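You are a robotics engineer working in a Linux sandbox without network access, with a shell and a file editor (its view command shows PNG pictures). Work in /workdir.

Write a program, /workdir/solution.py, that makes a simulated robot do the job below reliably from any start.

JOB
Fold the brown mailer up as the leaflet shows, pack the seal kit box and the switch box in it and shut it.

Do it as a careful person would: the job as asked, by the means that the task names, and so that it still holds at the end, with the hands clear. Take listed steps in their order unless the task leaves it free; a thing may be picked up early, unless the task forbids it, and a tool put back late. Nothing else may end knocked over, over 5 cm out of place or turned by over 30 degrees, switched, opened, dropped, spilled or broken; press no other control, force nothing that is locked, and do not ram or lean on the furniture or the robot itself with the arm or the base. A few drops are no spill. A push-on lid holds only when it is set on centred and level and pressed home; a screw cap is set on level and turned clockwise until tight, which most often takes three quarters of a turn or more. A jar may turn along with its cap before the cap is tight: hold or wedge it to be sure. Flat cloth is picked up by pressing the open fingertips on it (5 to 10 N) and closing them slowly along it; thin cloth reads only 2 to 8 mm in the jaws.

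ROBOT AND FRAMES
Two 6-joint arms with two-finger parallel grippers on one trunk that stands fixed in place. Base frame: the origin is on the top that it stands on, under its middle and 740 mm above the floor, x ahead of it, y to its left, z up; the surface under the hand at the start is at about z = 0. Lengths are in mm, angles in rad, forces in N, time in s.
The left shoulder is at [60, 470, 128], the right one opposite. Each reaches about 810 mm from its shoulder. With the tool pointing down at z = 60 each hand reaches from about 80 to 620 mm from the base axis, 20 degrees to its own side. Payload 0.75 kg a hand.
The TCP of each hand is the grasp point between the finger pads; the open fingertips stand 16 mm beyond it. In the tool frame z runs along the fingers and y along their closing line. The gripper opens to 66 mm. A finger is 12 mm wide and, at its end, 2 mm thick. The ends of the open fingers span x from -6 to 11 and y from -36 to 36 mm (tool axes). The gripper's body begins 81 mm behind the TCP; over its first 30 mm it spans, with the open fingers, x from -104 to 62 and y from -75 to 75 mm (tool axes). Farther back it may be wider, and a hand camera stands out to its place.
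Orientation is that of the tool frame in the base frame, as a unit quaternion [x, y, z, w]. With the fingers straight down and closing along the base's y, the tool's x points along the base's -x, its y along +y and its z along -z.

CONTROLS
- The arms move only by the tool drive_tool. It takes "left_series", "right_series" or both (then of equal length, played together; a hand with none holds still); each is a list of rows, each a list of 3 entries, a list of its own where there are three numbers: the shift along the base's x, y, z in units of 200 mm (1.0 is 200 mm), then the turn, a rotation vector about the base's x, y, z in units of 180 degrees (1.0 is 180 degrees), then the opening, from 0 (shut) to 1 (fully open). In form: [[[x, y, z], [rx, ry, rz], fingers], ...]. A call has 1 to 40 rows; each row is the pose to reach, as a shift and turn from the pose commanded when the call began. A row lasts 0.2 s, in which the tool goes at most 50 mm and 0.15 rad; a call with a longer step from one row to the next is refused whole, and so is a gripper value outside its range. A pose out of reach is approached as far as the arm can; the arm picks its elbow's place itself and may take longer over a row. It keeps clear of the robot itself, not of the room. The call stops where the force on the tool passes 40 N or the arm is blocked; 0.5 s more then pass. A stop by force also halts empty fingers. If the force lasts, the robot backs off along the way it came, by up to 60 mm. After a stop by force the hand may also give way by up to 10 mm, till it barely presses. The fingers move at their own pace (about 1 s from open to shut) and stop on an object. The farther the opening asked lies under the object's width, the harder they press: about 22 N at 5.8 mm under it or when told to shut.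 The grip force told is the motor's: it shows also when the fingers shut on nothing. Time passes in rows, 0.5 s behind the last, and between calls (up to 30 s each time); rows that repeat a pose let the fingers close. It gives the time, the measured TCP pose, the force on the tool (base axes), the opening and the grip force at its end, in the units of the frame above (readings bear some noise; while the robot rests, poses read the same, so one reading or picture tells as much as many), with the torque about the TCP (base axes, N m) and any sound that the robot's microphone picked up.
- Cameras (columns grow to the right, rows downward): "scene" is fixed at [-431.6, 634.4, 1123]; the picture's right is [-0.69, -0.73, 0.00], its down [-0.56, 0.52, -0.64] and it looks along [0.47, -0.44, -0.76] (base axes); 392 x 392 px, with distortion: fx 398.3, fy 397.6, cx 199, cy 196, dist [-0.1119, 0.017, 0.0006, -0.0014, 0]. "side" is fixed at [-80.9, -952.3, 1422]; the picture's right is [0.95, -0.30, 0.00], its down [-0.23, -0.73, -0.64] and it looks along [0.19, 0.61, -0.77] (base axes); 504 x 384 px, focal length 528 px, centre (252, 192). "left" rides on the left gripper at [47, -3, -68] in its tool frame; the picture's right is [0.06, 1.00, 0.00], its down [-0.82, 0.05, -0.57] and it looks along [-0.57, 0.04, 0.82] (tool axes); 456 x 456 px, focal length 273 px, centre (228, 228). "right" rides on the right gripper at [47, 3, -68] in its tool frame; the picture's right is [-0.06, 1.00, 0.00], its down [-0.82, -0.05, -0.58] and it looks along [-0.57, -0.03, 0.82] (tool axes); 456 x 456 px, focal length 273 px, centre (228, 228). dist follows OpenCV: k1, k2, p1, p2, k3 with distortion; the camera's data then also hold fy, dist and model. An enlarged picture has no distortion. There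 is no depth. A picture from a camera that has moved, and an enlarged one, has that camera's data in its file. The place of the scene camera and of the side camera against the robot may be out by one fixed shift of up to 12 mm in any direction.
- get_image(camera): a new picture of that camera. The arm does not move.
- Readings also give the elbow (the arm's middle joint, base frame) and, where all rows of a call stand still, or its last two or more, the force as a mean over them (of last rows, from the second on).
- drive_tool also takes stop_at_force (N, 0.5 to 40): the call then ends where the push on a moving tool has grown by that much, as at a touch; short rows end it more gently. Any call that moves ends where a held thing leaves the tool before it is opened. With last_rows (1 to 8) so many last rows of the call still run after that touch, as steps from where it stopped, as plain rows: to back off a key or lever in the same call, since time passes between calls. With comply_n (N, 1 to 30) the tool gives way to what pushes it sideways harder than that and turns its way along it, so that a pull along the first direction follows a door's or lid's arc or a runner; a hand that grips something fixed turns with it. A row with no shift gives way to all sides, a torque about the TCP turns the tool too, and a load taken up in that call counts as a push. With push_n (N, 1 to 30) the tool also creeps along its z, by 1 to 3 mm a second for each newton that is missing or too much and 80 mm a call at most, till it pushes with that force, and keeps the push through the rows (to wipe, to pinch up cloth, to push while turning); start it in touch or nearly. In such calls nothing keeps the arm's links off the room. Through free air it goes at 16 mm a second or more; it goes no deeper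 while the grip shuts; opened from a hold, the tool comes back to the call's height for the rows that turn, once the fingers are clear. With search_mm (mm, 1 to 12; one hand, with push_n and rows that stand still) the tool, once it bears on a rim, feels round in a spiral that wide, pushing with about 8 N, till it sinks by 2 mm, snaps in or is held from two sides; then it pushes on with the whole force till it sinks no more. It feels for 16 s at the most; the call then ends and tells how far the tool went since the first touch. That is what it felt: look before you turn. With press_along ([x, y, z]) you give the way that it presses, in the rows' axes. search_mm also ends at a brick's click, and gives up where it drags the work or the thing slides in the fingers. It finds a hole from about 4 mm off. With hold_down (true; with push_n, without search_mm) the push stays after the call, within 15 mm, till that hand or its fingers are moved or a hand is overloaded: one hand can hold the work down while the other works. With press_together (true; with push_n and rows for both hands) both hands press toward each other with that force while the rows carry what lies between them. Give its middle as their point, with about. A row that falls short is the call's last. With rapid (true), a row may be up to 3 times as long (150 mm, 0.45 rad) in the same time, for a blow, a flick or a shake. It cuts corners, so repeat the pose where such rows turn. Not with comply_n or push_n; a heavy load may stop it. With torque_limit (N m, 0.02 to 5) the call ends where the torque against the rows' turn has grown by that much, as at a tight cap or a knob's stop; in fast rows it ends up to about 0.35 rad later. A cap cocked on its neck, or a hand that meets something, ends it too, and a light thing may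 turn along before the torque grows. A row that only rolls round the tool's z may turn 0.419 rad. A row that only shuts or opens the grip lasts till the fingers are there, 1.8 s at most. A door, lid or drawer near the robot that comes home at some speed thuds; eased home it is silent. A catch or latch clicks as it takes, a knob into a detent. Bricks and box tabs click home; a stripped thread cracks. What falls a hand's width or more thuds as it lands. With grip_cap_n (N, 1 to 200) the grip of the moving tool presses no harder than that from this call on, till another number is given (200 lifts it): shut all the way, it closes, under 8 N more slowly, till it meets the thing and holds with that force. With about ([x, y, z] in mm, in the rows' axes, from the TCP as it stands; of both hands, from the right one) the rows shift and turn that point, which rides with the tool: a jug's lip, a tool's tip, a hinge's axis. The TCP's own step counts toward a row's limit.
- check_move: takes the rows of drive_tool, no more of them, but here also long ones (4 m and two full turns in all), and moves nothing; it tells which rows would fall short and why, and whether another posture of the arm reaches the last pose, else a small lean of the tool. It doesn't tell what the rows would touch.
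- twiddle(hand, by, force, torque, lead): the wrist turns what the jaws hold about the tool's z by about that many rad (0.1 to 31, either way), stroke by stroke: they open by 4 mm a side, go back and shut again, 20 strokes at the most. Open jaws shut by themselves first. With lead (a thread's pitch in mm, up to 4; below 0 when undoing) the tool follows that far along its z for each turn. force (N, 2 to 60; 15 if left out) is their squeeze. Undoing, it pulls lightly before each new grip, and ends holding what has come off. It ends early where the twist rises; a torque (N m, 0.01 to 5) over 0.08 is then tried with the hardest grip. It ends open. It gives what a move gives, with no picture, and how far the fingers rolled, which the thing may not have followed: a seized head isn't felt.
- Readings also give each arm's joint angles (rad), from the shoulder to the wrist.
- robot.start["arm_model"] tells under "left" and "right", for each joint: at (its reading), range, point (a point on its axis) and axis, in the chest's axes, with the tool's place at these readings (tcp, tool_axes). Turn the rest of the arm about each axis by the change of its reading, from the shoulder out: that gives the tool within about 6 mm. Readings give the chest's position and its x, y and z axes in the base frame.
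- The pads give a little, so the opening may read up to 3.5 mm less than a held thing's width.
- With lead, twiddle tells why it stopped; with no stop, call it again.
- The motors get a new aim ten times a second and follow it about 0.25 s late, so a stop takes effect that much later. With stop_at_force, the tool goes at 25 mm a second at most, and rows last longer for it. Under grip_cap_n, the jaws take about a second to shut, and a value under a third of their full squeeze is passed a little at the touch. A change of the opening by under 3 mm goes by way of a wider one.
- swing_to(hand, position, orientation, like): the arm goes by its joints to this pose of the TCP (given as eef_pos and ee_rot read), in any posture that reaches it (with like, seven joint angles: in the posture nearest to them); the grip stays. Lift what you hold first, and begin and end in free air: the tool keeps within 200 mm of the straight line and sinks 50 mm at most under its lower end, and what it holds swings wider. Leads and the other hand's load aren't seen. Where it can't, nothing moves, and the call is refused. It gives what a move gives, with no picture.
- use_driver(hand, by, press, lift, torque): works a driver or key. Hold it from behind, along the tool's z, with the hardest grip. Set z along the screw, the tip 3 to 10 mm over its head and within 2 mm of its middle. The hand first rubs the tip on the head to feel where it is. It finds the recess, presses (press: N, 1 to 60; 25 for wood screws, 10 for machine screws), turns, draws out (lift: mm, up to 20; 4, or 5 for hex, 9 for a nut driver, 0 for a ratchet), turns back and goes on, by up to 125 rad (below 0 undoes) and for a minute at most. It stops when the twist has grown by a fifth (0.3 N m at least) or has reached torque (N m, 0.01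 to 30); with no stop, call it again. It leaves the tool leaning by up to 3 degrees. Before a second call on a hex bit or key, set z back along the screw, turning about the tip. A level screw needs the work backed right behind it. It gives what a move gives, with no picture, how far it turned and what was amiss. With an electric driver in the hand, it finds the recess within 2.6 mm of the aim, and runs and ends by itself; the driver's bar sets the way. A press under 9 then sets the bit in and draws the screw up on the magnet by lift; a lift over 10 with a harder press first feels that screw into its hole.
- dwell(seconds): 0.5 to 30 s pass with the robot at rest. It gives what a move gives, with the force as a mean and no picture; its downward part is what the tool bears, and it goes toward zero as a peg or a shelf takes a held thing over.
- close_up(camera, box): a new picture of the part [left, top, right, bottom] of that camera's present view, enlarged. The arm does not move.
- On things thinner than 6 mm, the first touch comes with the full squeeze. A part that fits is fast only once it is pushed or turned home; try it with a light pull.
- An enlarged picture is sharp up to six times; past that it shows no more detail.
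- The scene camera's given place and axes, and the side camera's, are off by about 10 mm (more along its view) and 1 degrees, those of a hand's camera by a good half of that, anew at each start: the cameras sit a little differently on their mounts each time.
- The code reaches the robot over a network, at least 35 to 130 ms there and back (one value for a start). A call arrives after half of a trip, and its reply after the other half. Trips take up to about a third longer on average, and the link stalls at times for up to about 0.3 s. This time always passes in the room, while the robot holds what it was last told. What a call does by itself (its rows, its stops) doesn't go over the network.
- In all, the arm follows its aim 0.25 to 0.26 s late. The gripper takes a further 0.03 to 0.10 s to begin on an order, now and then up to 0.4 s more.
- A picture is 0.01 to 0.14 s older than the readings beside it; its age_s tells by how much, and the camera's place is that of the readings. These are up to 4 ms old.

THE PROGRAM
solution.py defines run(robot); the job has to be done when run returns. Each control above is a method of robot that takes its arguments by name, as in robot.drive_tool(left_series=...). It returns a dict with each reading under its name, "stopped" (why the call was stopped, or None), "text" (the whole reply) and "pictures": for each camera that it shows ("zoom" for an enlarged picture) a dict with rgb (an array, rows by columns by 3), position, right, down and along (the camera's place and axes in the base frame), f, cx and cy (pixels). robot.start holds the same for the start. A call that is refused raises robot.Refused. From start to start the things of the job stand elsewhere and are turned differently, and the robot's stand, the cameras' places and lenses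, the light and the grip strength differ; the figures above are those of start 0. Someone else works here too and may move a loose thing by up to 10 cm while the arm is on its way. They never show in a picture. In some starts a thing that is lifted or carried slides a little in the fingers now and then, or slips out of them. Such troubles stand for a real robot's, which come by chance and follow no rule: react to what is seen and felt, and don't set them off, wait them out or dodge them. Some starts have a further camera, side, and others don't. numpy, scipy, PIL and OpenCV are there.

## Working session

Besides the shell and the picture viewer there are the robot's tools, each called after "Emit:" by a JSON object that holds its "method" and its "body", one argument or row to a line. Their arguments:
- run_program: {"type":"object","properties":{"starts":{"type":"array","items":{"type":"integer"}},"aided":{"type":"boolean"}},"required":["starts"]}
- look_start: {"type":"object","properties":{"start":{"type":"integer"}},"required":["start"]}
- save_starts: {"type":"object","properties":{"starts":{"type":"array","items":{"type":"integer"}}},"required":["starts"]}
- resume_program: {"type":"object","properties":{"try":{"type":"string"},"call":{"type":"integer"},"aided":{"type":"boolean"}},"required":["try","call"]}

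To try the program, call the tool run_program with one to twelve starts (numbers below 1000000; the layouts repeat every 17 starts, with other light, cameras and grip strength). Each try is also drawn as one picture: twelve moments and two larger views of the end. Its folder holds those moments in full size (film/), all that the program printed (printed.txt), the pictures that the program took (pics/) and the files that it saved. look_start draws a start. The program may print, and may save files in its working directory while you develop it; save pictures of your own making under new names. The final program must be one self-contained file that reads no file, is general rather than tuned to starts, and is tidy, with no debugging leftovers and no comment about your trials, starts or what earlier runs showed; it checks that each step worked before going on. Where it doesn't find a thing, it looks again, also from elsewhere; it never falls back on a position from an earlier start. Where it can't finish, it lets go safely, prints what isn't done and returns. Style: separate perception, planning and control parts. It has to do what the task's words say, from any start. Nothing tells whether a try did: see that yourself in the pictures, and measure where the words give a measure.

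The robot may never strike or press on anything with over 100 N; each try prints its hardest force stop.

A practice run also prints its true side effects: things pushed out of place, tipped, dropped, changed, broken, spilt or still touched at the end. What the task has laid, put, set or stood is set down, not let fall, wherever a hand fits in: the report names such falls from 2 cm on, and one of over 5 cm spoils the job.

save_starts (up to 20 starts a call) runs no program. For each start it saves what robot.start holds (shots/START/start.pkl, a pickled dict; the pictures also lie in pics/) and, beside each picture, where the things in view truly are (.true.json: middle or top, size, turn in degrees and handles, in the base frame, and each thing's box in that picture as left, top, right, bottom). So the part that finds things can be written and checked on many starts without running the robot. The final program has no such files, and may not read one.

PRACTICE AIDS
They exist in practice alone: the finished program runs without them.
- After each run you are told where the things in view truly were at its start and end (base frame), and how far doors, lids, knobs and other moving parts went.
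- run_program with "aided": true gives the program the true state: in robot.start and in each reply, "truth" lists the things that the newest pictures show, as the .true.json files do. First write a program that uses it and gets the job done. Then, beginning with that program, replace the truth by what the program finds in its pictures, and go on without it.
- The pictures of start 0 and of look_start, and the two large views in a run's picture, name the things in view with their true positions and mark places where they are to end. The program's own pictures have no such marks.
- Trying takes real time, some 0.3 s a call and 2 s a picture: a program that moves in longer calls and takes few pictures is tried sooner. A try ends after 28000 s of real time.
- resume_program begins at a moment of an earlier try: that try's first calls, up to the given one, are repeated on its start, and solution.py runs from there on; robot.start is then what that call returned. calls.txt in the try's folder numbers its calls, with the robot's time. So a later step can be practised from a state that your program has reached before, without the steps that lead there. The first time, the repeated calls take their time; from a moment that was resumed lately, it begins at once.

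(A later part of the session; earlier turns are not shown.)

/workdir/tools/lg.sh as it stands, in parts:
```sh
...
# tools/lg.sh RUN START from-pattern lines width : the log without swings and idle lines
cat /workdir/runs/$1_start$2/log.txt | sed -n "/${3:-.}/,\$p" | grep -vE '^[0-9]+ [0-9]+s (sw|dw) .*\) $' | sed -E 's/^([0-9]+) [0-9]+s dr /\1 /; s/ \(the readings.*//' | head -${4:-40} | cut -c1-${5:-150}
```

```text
truly, at the end (base frame, mm): brown mailer middle [149.0, 117.0, 2.0], turned -73.0 degrees; seal kit box middle [509.0, -143.0, 10.0], turned 15.0 degrees; brown mailer inside top [153.0, 118.0, 3.0], turned -73.0 degrees; switch box middle [363.0, -149.0, 11.0], turned 144.0 degrees; brown mailer right inner wall middle [210.0, -80.0, 2.0], turned to 0.0 degrees (shut 90.0, open 0.0); brown mailer right wall top middle [200.0, -45.0, 2.0], turned to 0.0 degrees (shut 90.0, open 0.0); brown mailer right outer wall middle [188.0, -9.0, 2.0], turned to 0.0 degrees (shut 90.0, open 0.0); brown mailer right back ear middle [275.0, 28.0, 2.0], turned to 0.0 degrees (shut 90.0, open 0.0); brown mailer right front ear middle [96.0, -28.0, 2.0], turned to -0.0 degrees (shut 90.0, open 0.0); brown mailer right lid wing middle [364.0, 66.0, 2.0], turned to 0.0 degrees (shut 90.0, open 0.0); brown mailer back wall middle [240.0, 146.0, 2.0], turned to -0.0 degrees (shut 90.0, open 0.0); brown mailer front wall middle [58.0, 89.0, 2.0], turned to 0.0 degrees (shut 90.0, open 0.0); brown mailer lid middle [330.0, 173.0, 2.0], turned to -0.0 degrees (shut 90.0, open 0.0); brown mailer tuck flap middle [416.0, 200.0, 2.0], turned to -0.0 degrees (shut 90.0, open 0.0); brown mailer left back ear middle [202.0, 262.0, 2.0], turned to 0.0 degrees (shut 90.0, open 0.0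); brown mailer left outer wall middle [110.0, 244.0, 2.0], turned to 0.0 degrees (shut 90.0, open 0.0)
truly, parts that move: brown mailer lid turns from 90 (shut) to 0 (open) degrees: -0 at the start, -0 to -0 on the way, -0 at the end; brown mailer back wall turns from 90 (shut) to 0 (open) degrees: -0 at the start, -0 to -0 on the way, -0 at the end; brown mailer right inner wall turns from 90 (shut) to 0 (open) degrees: 0 at the start, 0 to 0 on the way, 0 at the end; brown mailer right lid wing turns from 90 (shut) to 0 (open) degrees: 0 at the start, 0 to 0 on the way, 0 at the end; brown mailer tuck flap turns from 90 (shut) to 0 (open) degrees: -0 at the start, -0 to -0 on the way, -0 at the end; brown mailer right back ear turns from 90 (shut) to 0 (open) degrees: 0 at the start, 0 to 0 on the way, 0 at the end; brown mailer left lid wing turns from 90 (shut) to 0 (open) degrees: 0 at the start, 0 to 0 on the way, 0 at the end; brown mailer right wall top turns from 90 (shut) to 0 (open) degrees: 0 at the start, 0 to 0 on the way, 0 at the end

start 46: the program ran to its end; ended at 957 s after 614 calls; force stops 3, the hardest at 48 N; side effects: none; picture: runs/050_start46/film.png
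truly, at the start (base frame, mm): brown mailer middle [117.0, 144.0, 2.0], turned -84.0 degrees; seal kit box middle [609.0, -262.0, 10.0], turned 22.0 degrees; brown mailer inside top [121.0, 145.0, 3.0], turned -84.0 degrees; switch box middle [283.0, -120.0, 11.0], turned -173.0 degrees; brown mailer lid middle [305.0, 164.0, 2.0], turned to -0.0 degrees (shut 90.0, open 0.0); brown mailer tuck flap middle [395.0, 173.0, 2.0], turned to -0.0 degrees (shut 90.0, open 0.0); brown mailer back wall middle [212.0, 154.0, 2.0], turned to -0.0 degrees (shut 90.0, open 0.0); brown mailer left lid wing middle [295.0, 276.0, 2.0], turned to 0.0 degrees (shut 90.0, open 0.0); brown mailer right lid wing middle [317.0, 52.0, 2.0], turned to 0.0 degrees (shut 90.0, open 0.0); brown mailer left back ear middle [198.0, 276.0, 2.0], turned to 0.0 degrees (shut 90.0, open 0.0); brown mailer right back ear middle [223.0, 32.0, 2.0], turned to 0.0 degrees (shut 90.0, open 0.0); mailer leaflet middle [550.0, 92.0, 133.0], turned -105.0 degrees; brown mailer left outer wall middle [104.0, 276.0, 2.0], turned to 0.0 degrees (shut 90.0, open 0.0); brown mailer right outer wall middle [130.0, 13.0, 2.0], turned to 0.0 degrees (shut 90.0, open 0.0); brown mailer right wall top middle [134.0, -25.0, 2.0], turned to 0.0 degrees (shut 90.0, open 0.0); brown mailer left inner wall middle [96.0, 350.0, 2.0], turned to 0.0 degrees (shut 90.0, open 0.0)
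truly, at the end (base frame, mm): brown mailer middle [309.0, -7.0, 2.0], turned -91.0 degrees; seal kit box middle [609.0, -262.0, 10.0], turned 22.0 degrees; brown mailer inside top [313.0, -7.0, 3.0], turned -91.0 degrees; switch box middle [291.0, -321.0, 11.0], turned 169.0 degrees; brown mailer right lid wing middle [379.0, -121.0, 130.0], turned to -0.3 degrees (shut 90.0, open 0.0); brown mailer tuck flap middle [388.0, -9.0, 219.0], turned to 0.0 degrees (shut 90.0, open 0.0); brown mailer left lid wing middle [383.0, 104.0, 130.0], turned to 0.2 degrees (shut 90.0, open 0.0); brown mailer left wall top middle [311.0, 88.0, 70.0], turned to 81.3 degrees (shut 90.0, open 0.0); brown mailer right wall top middle [307.0, -102.0, 69.0], turned to 93.5 degrees (shut 90.0, open 0.0); brown mailer lid middle [381.0, -8.0, 129.0], turned to -0.1 degrees (shut 90.0, open 0.0); brown mailer left front ear middle [275.0, 89.0, 35.0], turned to 89.5 degrees (shut 90.0, open 0.0); brown mailer right front ear middle [272.0, -101.0, 35.0], turned to 89.5 degrees (shut 90.0, open 0.0); brown mailer right outer wall middle [307.0, -106.0, 36.0], turned to 89.6 degrees (shut 90.0, open 0.0); brown mailer left outer wall middle [311.0, 91.0, 36.0], turned to 89.6 degrees (shut 90.0, open 0.0); brown mailer left inner wall middle [311.0, 84.0, 37.0], turned to 98.0 degrees (shut 90.0, open 0.0); brown mailer right inner wall middle [307.0, -98.0, 36.0], turned to 85.9 degrees (shut 90.0, open 0.0)
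truly, parts that move: brown mailer lid turns from 90 (shut) to 0 (open) degrees: -0 at the start, -0.2 to 0.1 on the way, -0.1 at the end; brown mailer tuck flap turns from 90 (shut) to 0 (open) degrees: -0 at the start, -0 to -0 on the way, 0 at the end; brown mailer back wall turns from 90 (shut) to 0 (open) degrees: -0 at the start, -0 to 142.3 on the way, 85.4 at the end; brown mailer left lid wing turns from 90 (shut) to 0 (open) degrees: 0 at the start, 0 to 0.3 on the way, 0.2 at the end; brown mailer right lid wing turns from 90 (shut) to 0 (open) degrees: 0 at the start, -0.4 to 0.4 on the way, -0.3 at the end; brown mailer left back ear turns from 90 (shut) to 0 (open) degrees: 0 at the start, -13.4 to 130.2 on the way, 89.5 at the end; brown mailer right back ear turns from 90 (shut) to 0 (open) degrees: 0 at the start, -2.1 to 129.7 on the way, 89.5 at the end; brown mailer left outer wall turns from 90 (shut) to 0 (open) degrees: 0 at the start, -1.5 to 90.3 on the way, 89.6 at the end

start 47: the program ran to its end; ended at 1069 s after 671 calls; force stops 3, the hardest at 41 N; side effects: none; picture: runs/050_start47/film.png
truly, at the start (base frame, mm): brown mailer middle [150.0, 200.0, 2.0], turned -125.0 degrees; seal kit box middle [365.0, -125.0, 10.0], turned -134.0 degrees; brown mailer inside top [153.0, 198.0, 3.0], turned -125.0 degrees; switch box middle [147.0, -182.0, 11.0], turned 30.0 degrees; brown mailer tuck flap middle [379.0, 39.0, 2.0], turned to -0.0 degrees (shut 90.0, open 0.0); brown mailer right lid wing middle [240.0, -2.0, 2.0], turned to 0.0 degrees (shut 90.0, open 0.0); brown mailer lid middle [305.0, 91.0, 2.0], turned to -0.0 degrees (shut 90.0, open 0.0); brown mailer left lid wing middle [370.0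, 182.0, 2.0], turned to 0.0 degrees (shut 90.0, open 0.0); brown mailer back wall middle [228.0, 145.0, 2.0], turned to -0.0 degrees (shut 90.0, open 0.0); brown mailer right back ear middle [156.0, 46.0, 2.0], turned to 0.0 degrees (shut 90.0, open 0.0); brown mailer left back ear middle [298.0, 246.0, 2.0], turned to 0.0 degrees (shut 90.0, open 0.0); mailer leaflet middle [610.0, 148.0, 133.0], turned -90.0 degrees; brown mailer left wall top middle [248.0, 339.0, 2.0], turned to 0.0 degrees (shut 90.0, open 0.0); brown mailer left outer wall middle [227.0, 308.0, 2.0], turned to 0.0 degrees (shut 90.0, open 0.0); brown mailer left inner wall middle [269.0, 369.0, 2.0], turned to 0.0 degrees (shut 90.0, open 0.0); brown mailer right outer wall middle [74.0, 92.0, 2.0], turned to 0.0 degrees (shut 90.0, open 0.0)
truly, at the end (base frame, mm): brown mailer middle [293.0, 26.0, 2.0], turned -86.0 degrees; seal kit box middle [419.0, -325.0, 10.0], turned 179.0 degrees; brown mailer inside top [297.0, 26.0, 3.0], turned -86.0 degrees; switch box middle [282.0, -331.0, 11.0], turned -10.0 degrees; brown mailer tuck flap middle [365.0, 30.0, 219.0], turned to -0.0 degrees (shut 90.0, open 0.0); brown mailer left lid wing middle [354.0, 142.0, 130.0], turned to 0.1 degrees (shut 90.0, open 0.0); brown mailer right lid wing middle [367.0, -82.0, 130.0], turned to 0.2 degrees (shut 90.0, open 0.0); brown mailer right inner wall middle [300.0, -95.0, 79.0], turned to 37.1 degrees (shut 90.0, open 0.0); brown mailer left wall top middle [287.0, 121.0, 70.0], turned to 83.4 degrees (shut 90.0, open 0.0); brown mailer lid middle [361.0, 30.0, 129.0], turned to -0.1 degrees (shut 90.0, open 0.0); brown mailer right wall top middle [302.0, -120.0, 53.0], turned to 55.7 degrees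 (shut 90.0, open 0.0); brown mailer left outer wall middle [287.0, 124.0, 36.0], turned to 89.6 degrees (shut 90.0, open 0.0); brown mailer left inner wall middle [287.0, 117.0, 37.0], turned to 96.0 degrees (shut 90.0, open 0.0); brown mailer right front ear middle [263.0, -72.0, 36.0], turned to 87.4 degrees (shut 90.0, open 0.0); brown mailer left front ear middle [251.0, 119.0, 36.0], turned to 89.5 degrees (shut 90.0, open 0.0); brown mailer left back ear middle [322.0, 123.0, 36.0], turned to 89.5 degrees (shut 90.0, open 0.0)
truly, parts that move: brown mailer tuck flap turns from 90 (shut) to 0 (open) degrees: -0 at the start, -0 to -0 on the way, -0 at the end; brown mailer right lid wing turns from 90 (shut) to 0 (open) degrees: 0 at the start, 0 to 0.3 on the way, 0.2 at the end; brown mailer lid turns from 90 (shut) to 0 (open) degrees: -0 at the start, -0.2 to 0.4 on the way, -0.1 at the end; brown mailer left lid wing turns from 90 (shut) to 0 (open) degrees: 0 at the start, 0 to 0.2 on the way, 0.1 at the end; brown mailer back wall turns from 90 (shut) to 0 (open) degrees: -0 at the start, -0 to 142.2 on the way, 87.1 at the end; brown mailer right back ear turns from 90 (shut) to 0 (open) degrees: 0 at the start, -12.9 to 149.6 on the way, 84 at the end; brown mailer left back ear turns from 90 (shut) to 0 (open) degrees: 0 at the start, -12.7 to 130.7 on the way, 89.5 at the end; brown mailer left wall top turns from 90 (shut) to 0 (open) degrees: 0 at the start, -0.5 to 99 on the way, 83.4 at the end

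start 48: the program ran to its end; ended at 271 s after 240 calls; force stops 0; side effects: none; picture: runs/050_start48/film.png
truly, at the start (base frame, mm): brown mailer middle [252.0, -17.0, 2.0], turned 58.0 degrees; seal kit box middle [119.0, 280.0, 10.0], turned 3.0 degrees; brown mailer inside top [248.0, -15.0, 3.0], turned 58.0 degrees; switch box middle [182.0, 430.0, 11.0], turned 98.0 degrees; brown mailer right inner wall middle [362.0, 158.0, 2.0], turned to 0.0 degrees (shut 90.0, open 0.0); brown mailer left front ear middle [266.0, -171.0, 2.0], turned to -0.0 degrees (shut 90.0, open 0.0); brown mailer right wall top middle [342.0, 127.0, 2.0], turned to 0.0 degrees (shut 90.0, open 0.0); brown mailer right back ear middle [237.0, 137.0, 2.0], turned to 0.0 degrees (shut 90.0, open 0.0); brown mailer right lid wing middle [151.0, 180.0, 2.0], turned to 0.0 degrees (shut 90.0, open 0.0); brown mailer right outer wall middle [322.0, 95.0, 2.0], turned to 0.0 degrees (shut 90.0, open 0.0); brown mailer left inner wall middle [142.0, -192.0, 2.0], turned to 0.0 degrees (shut 90.0, open 0.0); brown mailer left wall top middle [161.0, -161.0, 2.0], turned to 0.0 degrees (shut 90.0, open 0.0)
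truly, at the end (base frame, mm): brown mailer middle [251.0, -18.0, 2.0], turned 58.0 degrees; seal kit box middle [313.0, 399.0, 10.0], turned -1.0 degrees; brown mailer inside top [248.0, -16.0, 3.0], turned 58.0 degrees; switch box middle [182.0, 430.0, 11.0], turned 98.0 degrees; brown mailer left inner wall middle [142.0, -193.0, 2.0], turned to -0.0 degrees (shut 90.0, open 0.0); brown mailer right lid wing middle [150.0, 179.0, 2.0], turned to 0.1 degrees (shut 90.0, open 0.0); brown mailer left wall top middle [161.0, -161.0, 2.0], turned to -0.0 degrees (shut 90.0, open 0.0); brown mailer left outer wall middle [181.0, -130.0, 2.0], turned to 0.1 degrees (shut 90.0, open 0.0); brown mailer right back ear middle [237.0, 136.0, 2.0], turned to 0.1 degrees (shut 90.0, open 0.0); brown mailer lid middle [91.0, 83.0, 2.0], turned to 0.0 degrees (shut 90.0, open 0.0); brown mailer left front ear middle [266.0, -171.0, 2.0], turned to 0.0 degrees (shut 90.0, open 0.0); brown mailer back wall middle [170.0, 33.0, 2.0], turned to 0.0 degrees (shut 90.0, open 0.0); brown mailer left back ear middle [107.0, -71.0, 2.0], turned to 0.1 degrees (shut 90.0, open 0.0); brown mailer tuck flap middle [15.0, 131.0, 2.0], turned to -0.0 degrees (shut 90.0, open 0.0); brown mailer right outer wall middle [322.0, 95.0, 2.0], turned to 0.1 degrees (shut 90.0, open 0.0); brown mailer right wall top middle [342.0, 126.0, 2.0], turned to -0.0 degrees (shut 90.0, open 0.0)
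truly, parts that move: brown mailer right inner wall turns from 90 (shut) to 0 (open) degrees: 0 at the start, 0 to 0 on the way, -0 at the end; brown mailer left front ear turns from 90 (shut) to 0 (open) degrees: -0 at the start, -0 to -0 on the way, 0 at the end; brown mailer right wall top turns from 90 (shut) to 0 (open) degrees: 0 at the start, 0 to 0 on the way, -0 at the end; brown mailer right back ear turns from 90 (shut) to 0 (open) degrees: 0 at the start, 0 to 0.1 on the way, 0.1 at the end; brown mailer right lid wing turns from 90 (shut) to 0 (open) degrees: 0 at the start, 0 to 0.1 on the way, 0.1 at the end; brown mailer right outer wall turns from 90 (shut) to 0 (open) degrees: 0 at the start, 0 to 0.1 on the way, 0.1 at the end; brown mailer left inner wall turns from 90 (shut) to 0 (open) degrees: 0 at the start, 0 to 0 on the way, -0 at the end; brown mailer left wall top turns from 90 (shut) to 0 (open) degrees: 0 at the start, 0 to 0 on the way, -0 at the end

start 49: the program ran to its end; ended at 1025 s after 660 calls; force stops 3, the hardest at 42 N; side effects: none; picture: runs/050_start49/film.png
truly, at the start (base frame, mm): brown mailer middle [174.0, 175.0, 2.0], turned -104.0 degrees; seal kit box middle [343.0, -131.0, 10.0], turned 17.0 degrees; brown mailer inside top [178.0, 174.0, 3.0], turned -104.0 degrees; switch box middle [274.0, -260.0, 11.0], turned 27.0 degrees; brown mailer left lid wing middle [385.0, 239.0, 2.0], turned to 0.0 degrees (shut 90.0, open 0.0); brown mailer lid middle [358.0, 130.0, 2.0], turned to -0.0 degrees (shut 90.0, open 0.0); brown mailer left back ear middle [294.0, 272.0, 2.0], turned to 0.0 degrees (shut 90.0, open 0.0); brown mailer right lid wing middle [332.0, 21.0, 2.0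], turned to 0.0 degrees (shut 90.0, open 0.0); brown mailer back wall middle [267.0, 152.0, 2.0], turned to -0.0 degrees (shut 90.0, open 0.0); brown mailer tuck flap middle [446.0, 109.0, 2.0], turned to -0.0 degrees (shut 90.0, open 0.0); mailer leaflet middle [599.0, 215.0, 133.0], turned -87.0 degrees; brown mailer right back ear middle [236.0, 34.0, 2.0], turned to 0.0 degrees (shut 90.0, open 0.0); brown mailer left outer wall middle [205.0, 304.0, 2.0], turned to 0.0 degrees (shut 90.0, open 0.0); brown mailer left wall top middle [214.0, 340.0, 2.0], turned to 0.0 degrees (shut 90.0, open 0.0); brown mailer right inner wall middle [125.0, -26.0, 2.0], turned to 0.0 degrees (shut 90.0, open 0.0); brown mailer left inner wall middle [223.0, 376.0, 2.0], turned to 0.0 degrees (shut 90.0, open 0.0)
truly, at the end (base frame, mm): brown mailer middle [292.0, -13.0, 2.0], turned -88.0 degrees; seal kit box middle [420.0, -324.0, 10.0], turned 0.0 degrees; brown mailer inside top [296.0, -13.0, 3.0], turned -88.0 degrees; switch box middle [314.0, -422.0, 11.0], turned 0.0 degrees; brown mailer tuck flap middle [381.0, -10.0, 218.0], turned to -0.0 degrees (shut 90.0, open 0.0); brown mailer left lid wing middle [366.0, 102.0, 129.0], turned to 0.1 degrees (shut 90.0, open 0.0); brown mailer right lid wing middle [373.0, -122.0, 129.0], turned to 1.3 degrees (shut 90.0, open 0.0); brown mailer left inner wall middle [288.0, 112.0, 79.0], turned to 33.7 degrees (shut 90.0, open 0.0); brown mailer lid middle [370.0, -10.0, 129.0], turned to -0.0 degrees (shut 90.0, open 0.0); brown mailer left wall top middle [287.0, 135.0, 51.0], turned to 56.9 degrees (shut 90.0, open 0.0); brown mailer right inner wall middle [299.0, -209.0, 48.0], turned to 0.5 degrees (shut 90.0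, open 0.0); brown mailer left front ear middle [251.0, 83.0, 37.0], turned to 85.6 degrees (shut 90.0, open 0.0); brown mailer left back ear middle [328.0, 89.0, 37.0], turned to 78.7 degrees (shut 90.0, open 0.0); brown mailer right wall top middle [298.0, -176.0, 32.0], turned to 0.4 degrees (shut 90.0, open 0.0); brown mailer left outer wall middle [288.0, 111.0, 25.0], turned to 42.4 degrees (shut 90.0, open 0.0); brown mailer right front ear middle [258.0, -111.0, 37.0], turned to 85.2 degrees (shut 90.0, open 0.0)
truly, parts that move: brown mailer left lid wing turns from 90 (shut) to 0 (open) degrees: 0 at the start, 0 to 0.2 on the way, 0.1 at the end; brown mailer lid turns from 90 (shut) to 0 (open) degrees: -0 at the start, -0.3 to 0.1 on the way, -0 at the end; brown mailer left back ear turns from 90 (shut) to 0 (open) degrees: 0 at the start, -12.4 to 129.9 on the way, 78.7 at the end; brown mailer right lid wing turns from 90 (shut) to 0 (open) degrees: 0 at the start, -0.6 to 4.7 on the way, 1.3 at the end; brown mailer back wall turns from 90 (shut) to 0 (open) degrees: -0 at the start, -0 to 142.1 on the way, 83 at the end; brown mailer tuck flap turns from 90 (shut) to 0 (open) degrees: -0 at the start, -0 to -0 on the way, -0 at the end; brown mailer right back ear turns from 90 (shut) to 0 (open) degrees: 0 at the start, -12.7 to 131.4 on the way, 78.1 at the end; brown mailer left outer wall turns from 90 (shut) to 0 (open) degrees: 0 at the start, -1.7 to 90.3 on the way, 42.4 at the end
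```

```bash
cd /workdir; sed -n '21,24p;61,64p' /tmp/mem.txt | cut -c1-110; for s in 34 39 40 43 44 45 46 47 48 49; do echo "=== $s"; grep -vE '^[0-9]+ [0-9]+s |^  ' runs/050_start$s/log.txt | awk '/^####/{h=$0;next}{print substr(h,6) " :: " $0}' | sed 's/ (the readings.*//' | cut -c1-150 | head -5; done
```

```text
00:41:19
Mem:            3987        2727        1057          13         431        1259
00:47:59
Mem:            3987        2195        1573          13         452        1791
=== 34
rolling the right wall at call 558 :: rolling the right wall: stopped (right hand): the held thing left the tool; the commanded pose is now the measur
rolling the right wall at call 594 :: rolling the right wall: stopped in row 3 (right hand): the force on the tool passed its limit at 41 N
rolling the right wall at call 627 :: rolling the right wall: stopped in row 3 (right hand): the force on the tool passed its limit at 40 N
rolling the right wall at call 660 :: rolling the right wall: stopped in row 3 (right hand): the force on the tool passed its limit at 41 N
rolling the right wall at call 660 :: FAILED rolling the right wall keeps failing
=== 39
 :: getting ready: the right camera did not see the blank well
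 :: getting ready: the right camera did not see the blank well
 :: getting ready: the right camera did not see the blank well
 :: getting ready: the right camera did not see the blank well
 :: FAILED the mailer and the boxes were not all found
=== 40
 :: getting ready: the right camera did not see the blank well
raising the back wall at call 273 :: raising the back wall: swing_to was refused: it found no way there; nothing moved
raising the back wall at call 314 :: raising the back wall: swing_to was refused: it found no way there; nothing moved
raising the back wall at call 321 :: raising the back wall: swing_to was refused: it found no way there; nothing moved
raising the back wall at call 328 :: raising the back wall: swing_to was refused: it found no way there; nothing moved
=== 43
clearing the switch box away at call 138 :: clearing the switch box away: the switch box is not in the fingers
rolling the left wall at call 473 :: looking at the mailer: swing_to was refused: it found no way there; nothing moved
rolling the left wall at call 473 :: looking at the mailer: swing_to was refused: it found no way there; nothing moved
rolling the right wall at call 587 :: rolling the right wall: stopped in row 5 (left hand): the force on the tool passed its limit at 47 N
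rolling the right wall at call 605 :: rolling the right wall: stopped in row 5 (left hand): the force on the tool passed its limit at 47 N
=== 44
rolling the left wall at call 497 :: looking at the mailer: swing_to was refused: it found no way there; nothing moved
rolling the left wall at call 497 :: looking at the mailer: swing_to was refused: it found no way there; nothing moved
rolling the left wall at call 614 :: rolling the left wall: stopped in row 1 (left hand): the force on the tool passed its limit at 52 N
rolling the left wall at call 655 :: rolling the left wall: stopped in row 3 (left hand): the force on the tool passed its limit at 40 N
rolling the left wall at call 694 :: rolling the left wall: stopped in row 1 (left hand): the force on the tool passed its limit at 41 N
=== 45
 :: getting ready: the right camera did not see the blank well
 :: getting ready: the right camera did not see the blank well
 :: getting ready: the right camera did not see the blank well
 :: getting ready: the right camera did not see the blank well
 :: FAILED the mailer and the boxes were not all found
=== 46
lifting the right flap at call 563 :: lifting the right flap: stopped in row 4 (right hand): the force on the tool passed its limit at 47 N
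lifting the right flap at call 580 :: lifting the right flap: stopped in row 4 (right hand): the force on the tool passed its limit at 48 N
lifting the right flap at call 597 :: lifting the right flap: stopped in row 4 (right hand): the force on the tool passed its limit at 46 N
lifting the right flap at call 597 :: FAILED lifting the right flap keeps failing
=== 47
rolling the right wall at call 519 :: rolling the right wall: stopped (right hand): the held thing left the tool; the commanded pose is now the measur
rolling the right wall at call 572 :: rolling the right wall: stopped in row 3 (right hand): the force on the tool passed its limit at 40 N
rolling the right wall at call 605 :: rolling the right wall: stopped in row 2 (right hand): the force on the tool passed its limit at 41 N
rolling the right wall at call 638 :: rolling the right wall: stopped in row 3 (right hand): the force on the tool passed its limit at 40 N
rolling the right wall at call 638 :: FAILED rolling the right wall keeps failing
=== 48
turning the blank round at call 172 :: turning the blank round: no hand has room for this
turning the blank round at call 189 :: turning the blank round: no hand has room for this
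turning the blank round at call 206 :: turning the blank round: no hand has room for this
turning the blank round at call 223 :: turning the blank round: no hand has room for this
turning the blank round at call 223 :: FAILED turning the blank round keeps failing
=== 49
rolling the left wall at call 514 :: rolling the left wall: stopped (left hand): the held thing left the tool; the commanded pose is now the measured 
rolling the left wall at call 553 :: rolling the left wall: stopped in row 2 (left hand): the force on the tool passed its limit at 40 N
rolling the left wall at call 588 :: rolling the left wall: stopped in row 2 (left hand): the force on the tool passed its limit at 40 N
rolling the left wall at call 624 :: rolling the left wall: stopped in row 2 (left hand): the force on the tool passed its limit at 42 N
rolling the left wall at call 624 :: FAILED rolling the left wall keeps failing
```

```bash
cd /workdir; ls; wc -l src/*.py; ls runs | tail -30; cat tools/ov.sh tools/lg.sh
```

```text
cal.pkl
dev
dev2
fits.pkl
pics
runs
shots
solution.py
src
start0
tools
view
   105 src/10_geometry.py
   114 src/20_mailer.py
   138 src/30_arm.py
   171 src/40_planner.py
   149 src/50_motion.py
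   416 src/60_vision.py
   194 src/65_eyes.py
   257 src/70_paths.py
   621 src/80_job.py
  2165 total
037_start4
038_start4
039_start4
040_start4
041_start4
042_start4
043_start4
044_start4
045_start4
046_start4
047_start4
048_start4
049_start17
049_start18
049_start19
049_start20
049_start22
049_start23
049_start24
049_start26
050_start34
050_start39
050_start40
050_start43
050_start44
050_start45
050_start46
050_start47
050_start48
050_start49
#!/bin/bash
# tools/ov.sh RUN START : steps, troubles and looks only
grep -vE '^[0-9]+ [0-9]+s |^  plan|^  box' /workdir/runs/$1_start$2/log.txt | sed -n "/${3:-.}/,\$p" | cut -c1-${4:-170}
#!/bin/bash
# tools/lg.sh RUN START from-pattern lines width : the log without swings and idle lines
cat /workdir/runs/$1_start$2/log.txt | sed -n "/${3:-.}/,\$p" | grep -vE '^[0-9]+ [0-9]+s (sw|dw) .*\) $' | sed -E 's/^([0-9]+) [0-9]+s dr /\1 /; s/ \(the readings.*//' | head -${4:-40} | cut -c1-${5:-150}
```

```bash
cd /workdir; cat src/10_geometry.py src/20_mailer.py src/30_arm.py
```

```text
"""Fold a roll-end mailer, pack two boxes in it and shut it.

Parts, in order: geometry and models, planning, control, perception, the job.
Lengths are in mm. Angles are in degrees, except for joint angles (rad).
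"""
import re
from collections import Counter, namedtuple
from copy import copy
from functools import partial
from itertools import product

import cv2
import numpy as np
from scipy.ndimage import distance_transform_edt, map_coordinates
from scipy.optimize import least_squares
from scipy.spatial import ConvexHull, cKDTree
from scipy.spatial.transform import Rotation

# =============================================================== geometry

UP = np.array([0.0, 0.0, 1.0])
SIGN = {'left': 1.0, 'right': -1.0}
OTHER = {'left': 'right', 'right': 'left'}
END = {'back': 1.0, 'front': -1.0}


class Mishap(Exception):
    """A step did not go as planned; it may be tried again after a new look."""


class Unfinished(Exception):
    """A step could not be done, even after several tries."""


def unit(v):
    v = np.asarray(v, float)
    return v / np.linalg.norm(v)


def sin(a):
    return np.sin(np.radians(a))


def cos(a):
    return np.cos(np.radians(a))


def wrapped(a, period=360.0):
    return (a + period / 2) % period - period / 2


def rotvec(R):
    return cv2.Rodrigues(R)[0].ravel()


def rotation(v):
    return cv2.Rodrigues(np.asarray(v, float))[0]


def rot_y(a):
    c, s = np.cos(a), np.sin(a)
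    return np.array([[c, 0, s], [0, 1, 0], [-s, 0, c]])


def rot_z(a):
    c, s = np.cos(a), np.sin(a)
    return np.array([[c, -s, 0], [s, c, 0], [0, 0, 1]])


def yawed(degrees):
    return rot_z(np.radians(degrees))


def aim(body, x):
    """Tool axes with the gripper's body lying toward `body` and its x axis near `x`."""
    z = -unit(body)
    x = unit(np.asarray(x, float) - z * (z @ x))
    return np.column_stack([x, np.cross(z, x), z])


def tween(keys, step):
    """The key tuples with others put between them, no two more than `step` apart."""
    keys = np.array(keys, float)
    out = [keys[0]]
    for a, b in zip(keys, keys[1:]):
        n = max(1, int(np.ceil(np.abs(b - a).max() / step)))
        out += [a + (b - a) * k / n for k in range(1, n + 1)]
    return out


def cuboid(x, y, z):
    return np.array(list(product(x, y, z)), float)


def surface_points(corners, spacing):
    """Points that cover the convex hull of the corners."""
    corners = np.array(corners, float)
    points = []
    for a, b, c in corners[ConvexHull(corners).simplices]:
        n = int(max(np.linalg.norm(e) for e in (b - a, c - a, c - b)) / spacing) + 1
        points += [a + (b - a) * i / n + (c - a) * j / n for i in range(n + 1) for j in range(n + 1 - i)]
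    points = np.array(points)
    _, keep = np.unique(np.round(points / (0.7 * spacing)), axis=0, return_index=True)
    return np.vstack([points[keep], corners])


# =============================================================== the mailer
# Its frame: u runs from the front wall toward the lid, v to the left, w up.

CARD = 3.0
WALL_U, EAR_V, LID_U, TUCK_U, WING_V = 61.5, 95.0, 129.5, 249.0, 87.0
OUTER_V, TOP_V, INNER_V, EAR_EDGE_V = 98.3, 166.3, 173.2, 152.0
Panel = namedtuple('Panel', 'parent outward crease outline')


def rectangle(u0, u1, v0, v1):
    return [(u0, v0), (u1, v0), (u1, v1), (u0, v1)]


def mirrored(outline, su, sv):
    return [(su * u, sv * v) for u, v in outline]


def symmetric(half):
    return half + mirrored(half[::-1], 1, -1)


def cut_panels():
    """The panels of the blank as they lie when it is flat; parents come first."""
    wing = [(132.5, 87), (133, 91), (138, 103), (146, 114.5), (157, 126), (170, 137), (184, 145.4),
            (222, 145.4), (242.5, 87)]
    ear = [(65, 95), (65, 149), (67, 152), (112, 152), (126, 128), (127, 95)]
    inner = [(57, INNER_V), (57, 239), (44, 239), (43, 242), (23, 242), (22, 239)]
    panels = {
        'base': Panel(None, None, 0, rectangle(-WALL_U, WALL_U, -OUTER_V, OUTER_V)),
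        'back': Panel('base', (1, 0), WALL_U, rectangle(WALL_U, LID_U, -EAR_V, EAR_V)),
        'lid': Panel('back', (1, 0), LID_U, rectangle(LID_U, TUCK_U, -WING_V, WING_V)),
        'tuck': Panel('lid', (1, 0), TUCK_U,
                      symmetric([(310, 64), (308, 72), (301, 79.5), (292, 82.3), (TUCK_U, 82.3)])),
        'front': Panel('base', (-1, 0), WALL_U, symmetric([(-WALL_U, 95), (-129, 95), (-129, 10), (-122, 7)])),
    }
    for side, s in SIGN.items():
        panels[f'{side} wing'] = Panel('lid', (0, s), WING_V, mirrored(wing, 1, s))
        for end, e in END.items():
            panels[f'{side} {end} ear'] = Panel(end, (0, s), EAR_V, mirrored(ear, e, s))
        panels[f'{side} outer'] = Panel('base', (0, s), OUTER_V, rectangle(-WALL_U, WALL_U, s * OUTER_V, s * TOP_V))
        panels[f'{side} top'] = Panel(f'{side} outer', (0, s), TOP_V, rectangle(-57.5, 57.5, s * TOP_V, s * INNER_V))
        panels[f'{side} inner'] = Panel(f'{side} top', (0, s), INNER_V,
                                        mirrored(inner, 1, s) + mirrored(inner[::-1], -1, s))
    return panels


PANELS = cut_panels()
CREASES = [name for name in PANELS if name != 'base']


class Mailer:
    """One state of the mailer: where its base lies and how far each crease is folded."""

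    def __init__(self, x, y, yaw, angles=None):
        self.x, self.y, self.yaw = float(x), float(y), float(yaw)
        self.angles = {name: float((angles or {}).get(name, 0.0)) for name in CREASES}
        self.axes = yawed(yaw)
        self._frames = {'base': (self.axes, np.array([self.x, self.y, 0.0]))}

    def __getitem__(self, crease):
        return self.angles[crease]

    def bent(self, angles):
        return Mailer(self.x, self.y, self.yaw, {**self.angles, **angles})

    def placed(self, x, y, yaw):
        return Mailer(x, y, yaw, self.angles)

    def frame(self, name):
        """Rotation and shift that take a panel from the flat blank to where it is."""
        if name not in self._frames:
            panel = PANELS[name]
            du, dv = panel.outward
            fold = rotation(np.array([dv, -du, 0.0]) * np.radians(self.angles[name]))
            hinge = np.array([du * panel.crease, dv * panel.crease, CARD / 2])
            R, t = self.frame(panel.parent)
            self._frames[name] = (R @ fold, t + R @ (hinge - fold @ hinge))
        return self._frames[name]

    def point(self, name, u, v, w=CARD / 2):
        R, t = self.frame(name)
        return t + R @ (u, v, w)

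    def at(self, u, v, w):
        return self.point('base', u, v, w)

    def local(self, points):
        """Places in the mailer's own frame."""
        return (np.asarray(points) - self.at(0, 0, 0)) @ self.axes

    def sliding_to(self, place, step=20.0):
        """The mailer at even steps on its way to a place (x, y, yaw)."""
        move = np.array([place[0] - self.x, place[1] - self.y, wrapped(place[2] - self.yaw)])
        return [self.placed(*((self.x, self.y, self.yaw) + part / (1, 1, 4))) for part in tween([(0, 0, 0), move * (1, 1, 4)], step)]

    def swivelling(self, pivot, turn, step=8.0):
        """The mailer at even steps as it turns by an angle about its point (u, v)."""
        centre = self.at(*pivot, 0)
        return [self.placed(*(centre - yawed(self.yaw + part) @ (*pivot, 0))[:2], wrapped(self.yaw + part))
                for (part,) in tween([[0], [turn]], step)]


SIDE_PARTS = ('inner', 'top', 'outer', 'back ear', 'front ear')


def is_rolled(mailer, side):
    return mailer[f'{side} outer'] > 82 and mailer[f'{side} top'] + mailer[f'{side} inner'] > 168


def locked(mailer):
    """The creases that rolled side walls hold at right angles."""
    return [f'{side} {part}' for side in SIGN if is_rolled(mailer, side) for part in SIDE_PARTS]


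# =============================================================== the arms

JOINT_LOW = np.array([-3.054, -1.815, 0.035, -3.054, -1.8326, -3.054])
JOINT_HIGH = np.array([3.054, 1.2217, 3.1067, 3.054, 2.199, 3.054])
UPPER_ARM, FOREARM, WRIST_TO_TCP = np.array([59.55, 0.0, 300.0]), 300.0, 199.7
FULL_GAP = 66.0
TIP = np.array([2.5, 0.0, 16.0])
Way = namedtuple('Way', 'P R gap mailer')


def way(place, R, gap, mailer=None, point=TIP):
    """A waypoint that puts a point of the tool at a place, with the mailer as it should then be."""
    return Way(np.asarray(place, float) - R @ point, R, float(gap), mailer)


def shifted(w, shift):
    return w._replace(P=w.P + shift)


def backed(w, distance):
    return shifted(w, -distance * w.R[:, 2])


def between(a, b, share):
    """A waypoint on the straight way from a to b."""
    return b._replace(P=a.P + share * (b.P - a.P), R=rotation(share * rotvec(b.R @ a.R.T)) @ a.R)


def fingertip(gap, side):
    """The inner edge of the end of one finger, in the tool frame."""
    return TIP + (0.0, side * gap / 2, 0.0)


def shoulder(hand):
    return np.array([60.0, 470.0 * SIGN[hand], 128.0])


def linkage(hand, q):
    """TCP, tool axes, a point on each joint's axis, and those axes, for the drawn geometry."""
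    s = -SIGN[hand]
    base = rot_z(s * q[0])
    upper = base @ rot_y(q[1])
    fore = upper @ rot_y(q[2])
    rolled = fore @ rot_z(s * q[3])
    pitched = rolled @ rot_y(q[4])
    tool = pitched @ rot_z(s * q[5])
    start = shoulder(hand)
    elbow = start + upper @ UPPER_ARM
    wrist = elbow + fore[:, 2] * FOREARM
    axes = np.array([s * UP, base[:, 1], base[:, 1], s * fore[:, 2], rolled[:, 1], s * pitched[:, 2]])
    return wrist + tool[:, 2] * WRIST_TO_TCP, tool, np.array([start, start, elbow, wrist, wrist, wrist]), axes


def reach_wrist(hand, wrist):
    """The first three joints that put the wrist at a place, or None."""
    offset = wrist - shoulder(hand)
    radius, upper = np.hypot(*offset[:2]), np.linalg.norm(UPPER_ARM)
    c = (offset @ offset - upper ** 2 - FOREARM ** 2) / (2 * upper * FOREARM)
    if abs(c) > 1:
        return None
    bend, kink = np.arccos(c), np.arctan2(UPPER_ARM[0], UPPER_ARM[2])
    pitch = np.arctan2(radius, offset[2]) - np.arctan2(FOREARM * np.sin(bend), upper + FOREARM * c)
    return np.array([-SIGN[hand] * np.arctan2(offset[1], offset[0]), pitch - kink, bend + kink])


def solve_joints(hand, P, R, flipped):
    """Joint angles for a pose, with the wrist bent one way or the other; None if out of reach."""
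    s = -SIGN[hand]
    q = reach_wrist(hand, P - R[:, 2] * WRIST_TO_TCP)
    if q is None:
        return None
    M = (rot_z(s * q[0]) @ rot_y(q[1] + q[2])).T @ R
    roll, pitch, spin = np.arctan2(M[1, 2], M[0, 2]), np.arccos(np.clip(M[2, 2], -1, 1)), np.arctan2(M[2, 1], -M[2, 0])
    if flipped:
        roll, pitch, spin = roll - np.copysign(np.pi, roll), -pitch, spin - np.copysign(np.pi, spin)
    return np.array([*q, s * roll, pitch, s * spin])


class Arm:
    """One arm as it truly is: the errors of its readings, and how its joints sag and stick.

    `errors` holds six joint offsets, the turn and shift of the hand camera on its mount,
    and the turn and shift of the arm's foot.
    """
    GIVE = 1 / np.array([130.0, 490.0, 600.0, 42.0, 100.0, 20.0])
    SAG = np.radians([0, 0.21, 0.118, 0.4, 0.35, 0])
    STICK = np.radians([0.2, 0.6, 0.3, 0.2, 0.28, 0.28])
    STICK_PER_LOAD = np.radians([0, 0.082, 0.08, 0, 0, 0])

    def __init__(self, hand):
        self.hand = hand
        self.errors = np.zeros(18)
        self.foot = shoulder(hand) * (1, 1, 0)
        self.q = np.zeros(6)
        self.heading = np.zeros(6)
        self.bias = np.zeros(6)
        self.push = np.zeros(3)
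        self.gap = FULL_GAP
        self.commanded = None

    def pose(self, q, errors=None):
        e = self.errors if errors is None else errors
        P, R = linkage(self.hand, q + e[:6])[:2]
        tilt = rotation(e[12:15])
        return self.foot + tilt @ (P - self.foot) + e[15:18], tilt @ R

    def joints(self, P, R, flipped):
        e = self.errors
        tilt = rotation(e[12:15])
        q = solve_joints(self.hand, tilt.T @ (P - e[15:18] - self.foot) + self.foot, tilt.T @ R, flipped)
        return None if q is None else q - e[:6]

    def weight_torques(self, q):
        _, R, points, axes = linkage(self.hand, q)
        start, elbow, wrist = points[[0, 2, 3]]
        masses = [(0.79, start + (elbow - start) * 0.7, 1), (0.32, elbow + (wrist - elbow) * 0.35, 2),
                  (0.41, elbow + (wrist - elbow) * 0.84, 3), (0.115, wrist + R[:, 2] * 47, 4),
                  (0.42, wrist + R @ (-34, 0, 95), 5), (0.18, wrist + R[:, 2] * 145, 5)]
        torques = np.zeros(6)
        for mass, centre, last in masses:
            moments = np.cross((centre - points) / 1000, (0, 0, -9.81 * mass))
            torques[:last + 1] += (axes * moments).sum(1)[:last + 1]
        return torques

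    def order_for(self, q):
        """The joint command that brings the joints to q next, and makes the tip push as asked."""
        P, R, points, axes = linkage(self.hand, q + self.errors[:6])
        bias = (axes * np.cross((P + R @ TIP - points) / 1000, self.push)).sum(1) * self.GIVE
        self.heading = np.clip(self.heading + (q + bias - self.q - self.bias) / np.radians(0.08), -1, 1)
        self.q, self.bias = q, bias
        weight = self.weight_torques(q)
        return q - self.SAG * weight + self.heading * (self.STICK + self.STICK_PER_LOAD * np.abs(weight)) + bias

    def rest_at(self, q):
        self.q, self.heading, self.bias, self.push = q, np.zeros(6), np.zeros(6), np.zeros(3)
        self.commanded = self.order_for(q)
```

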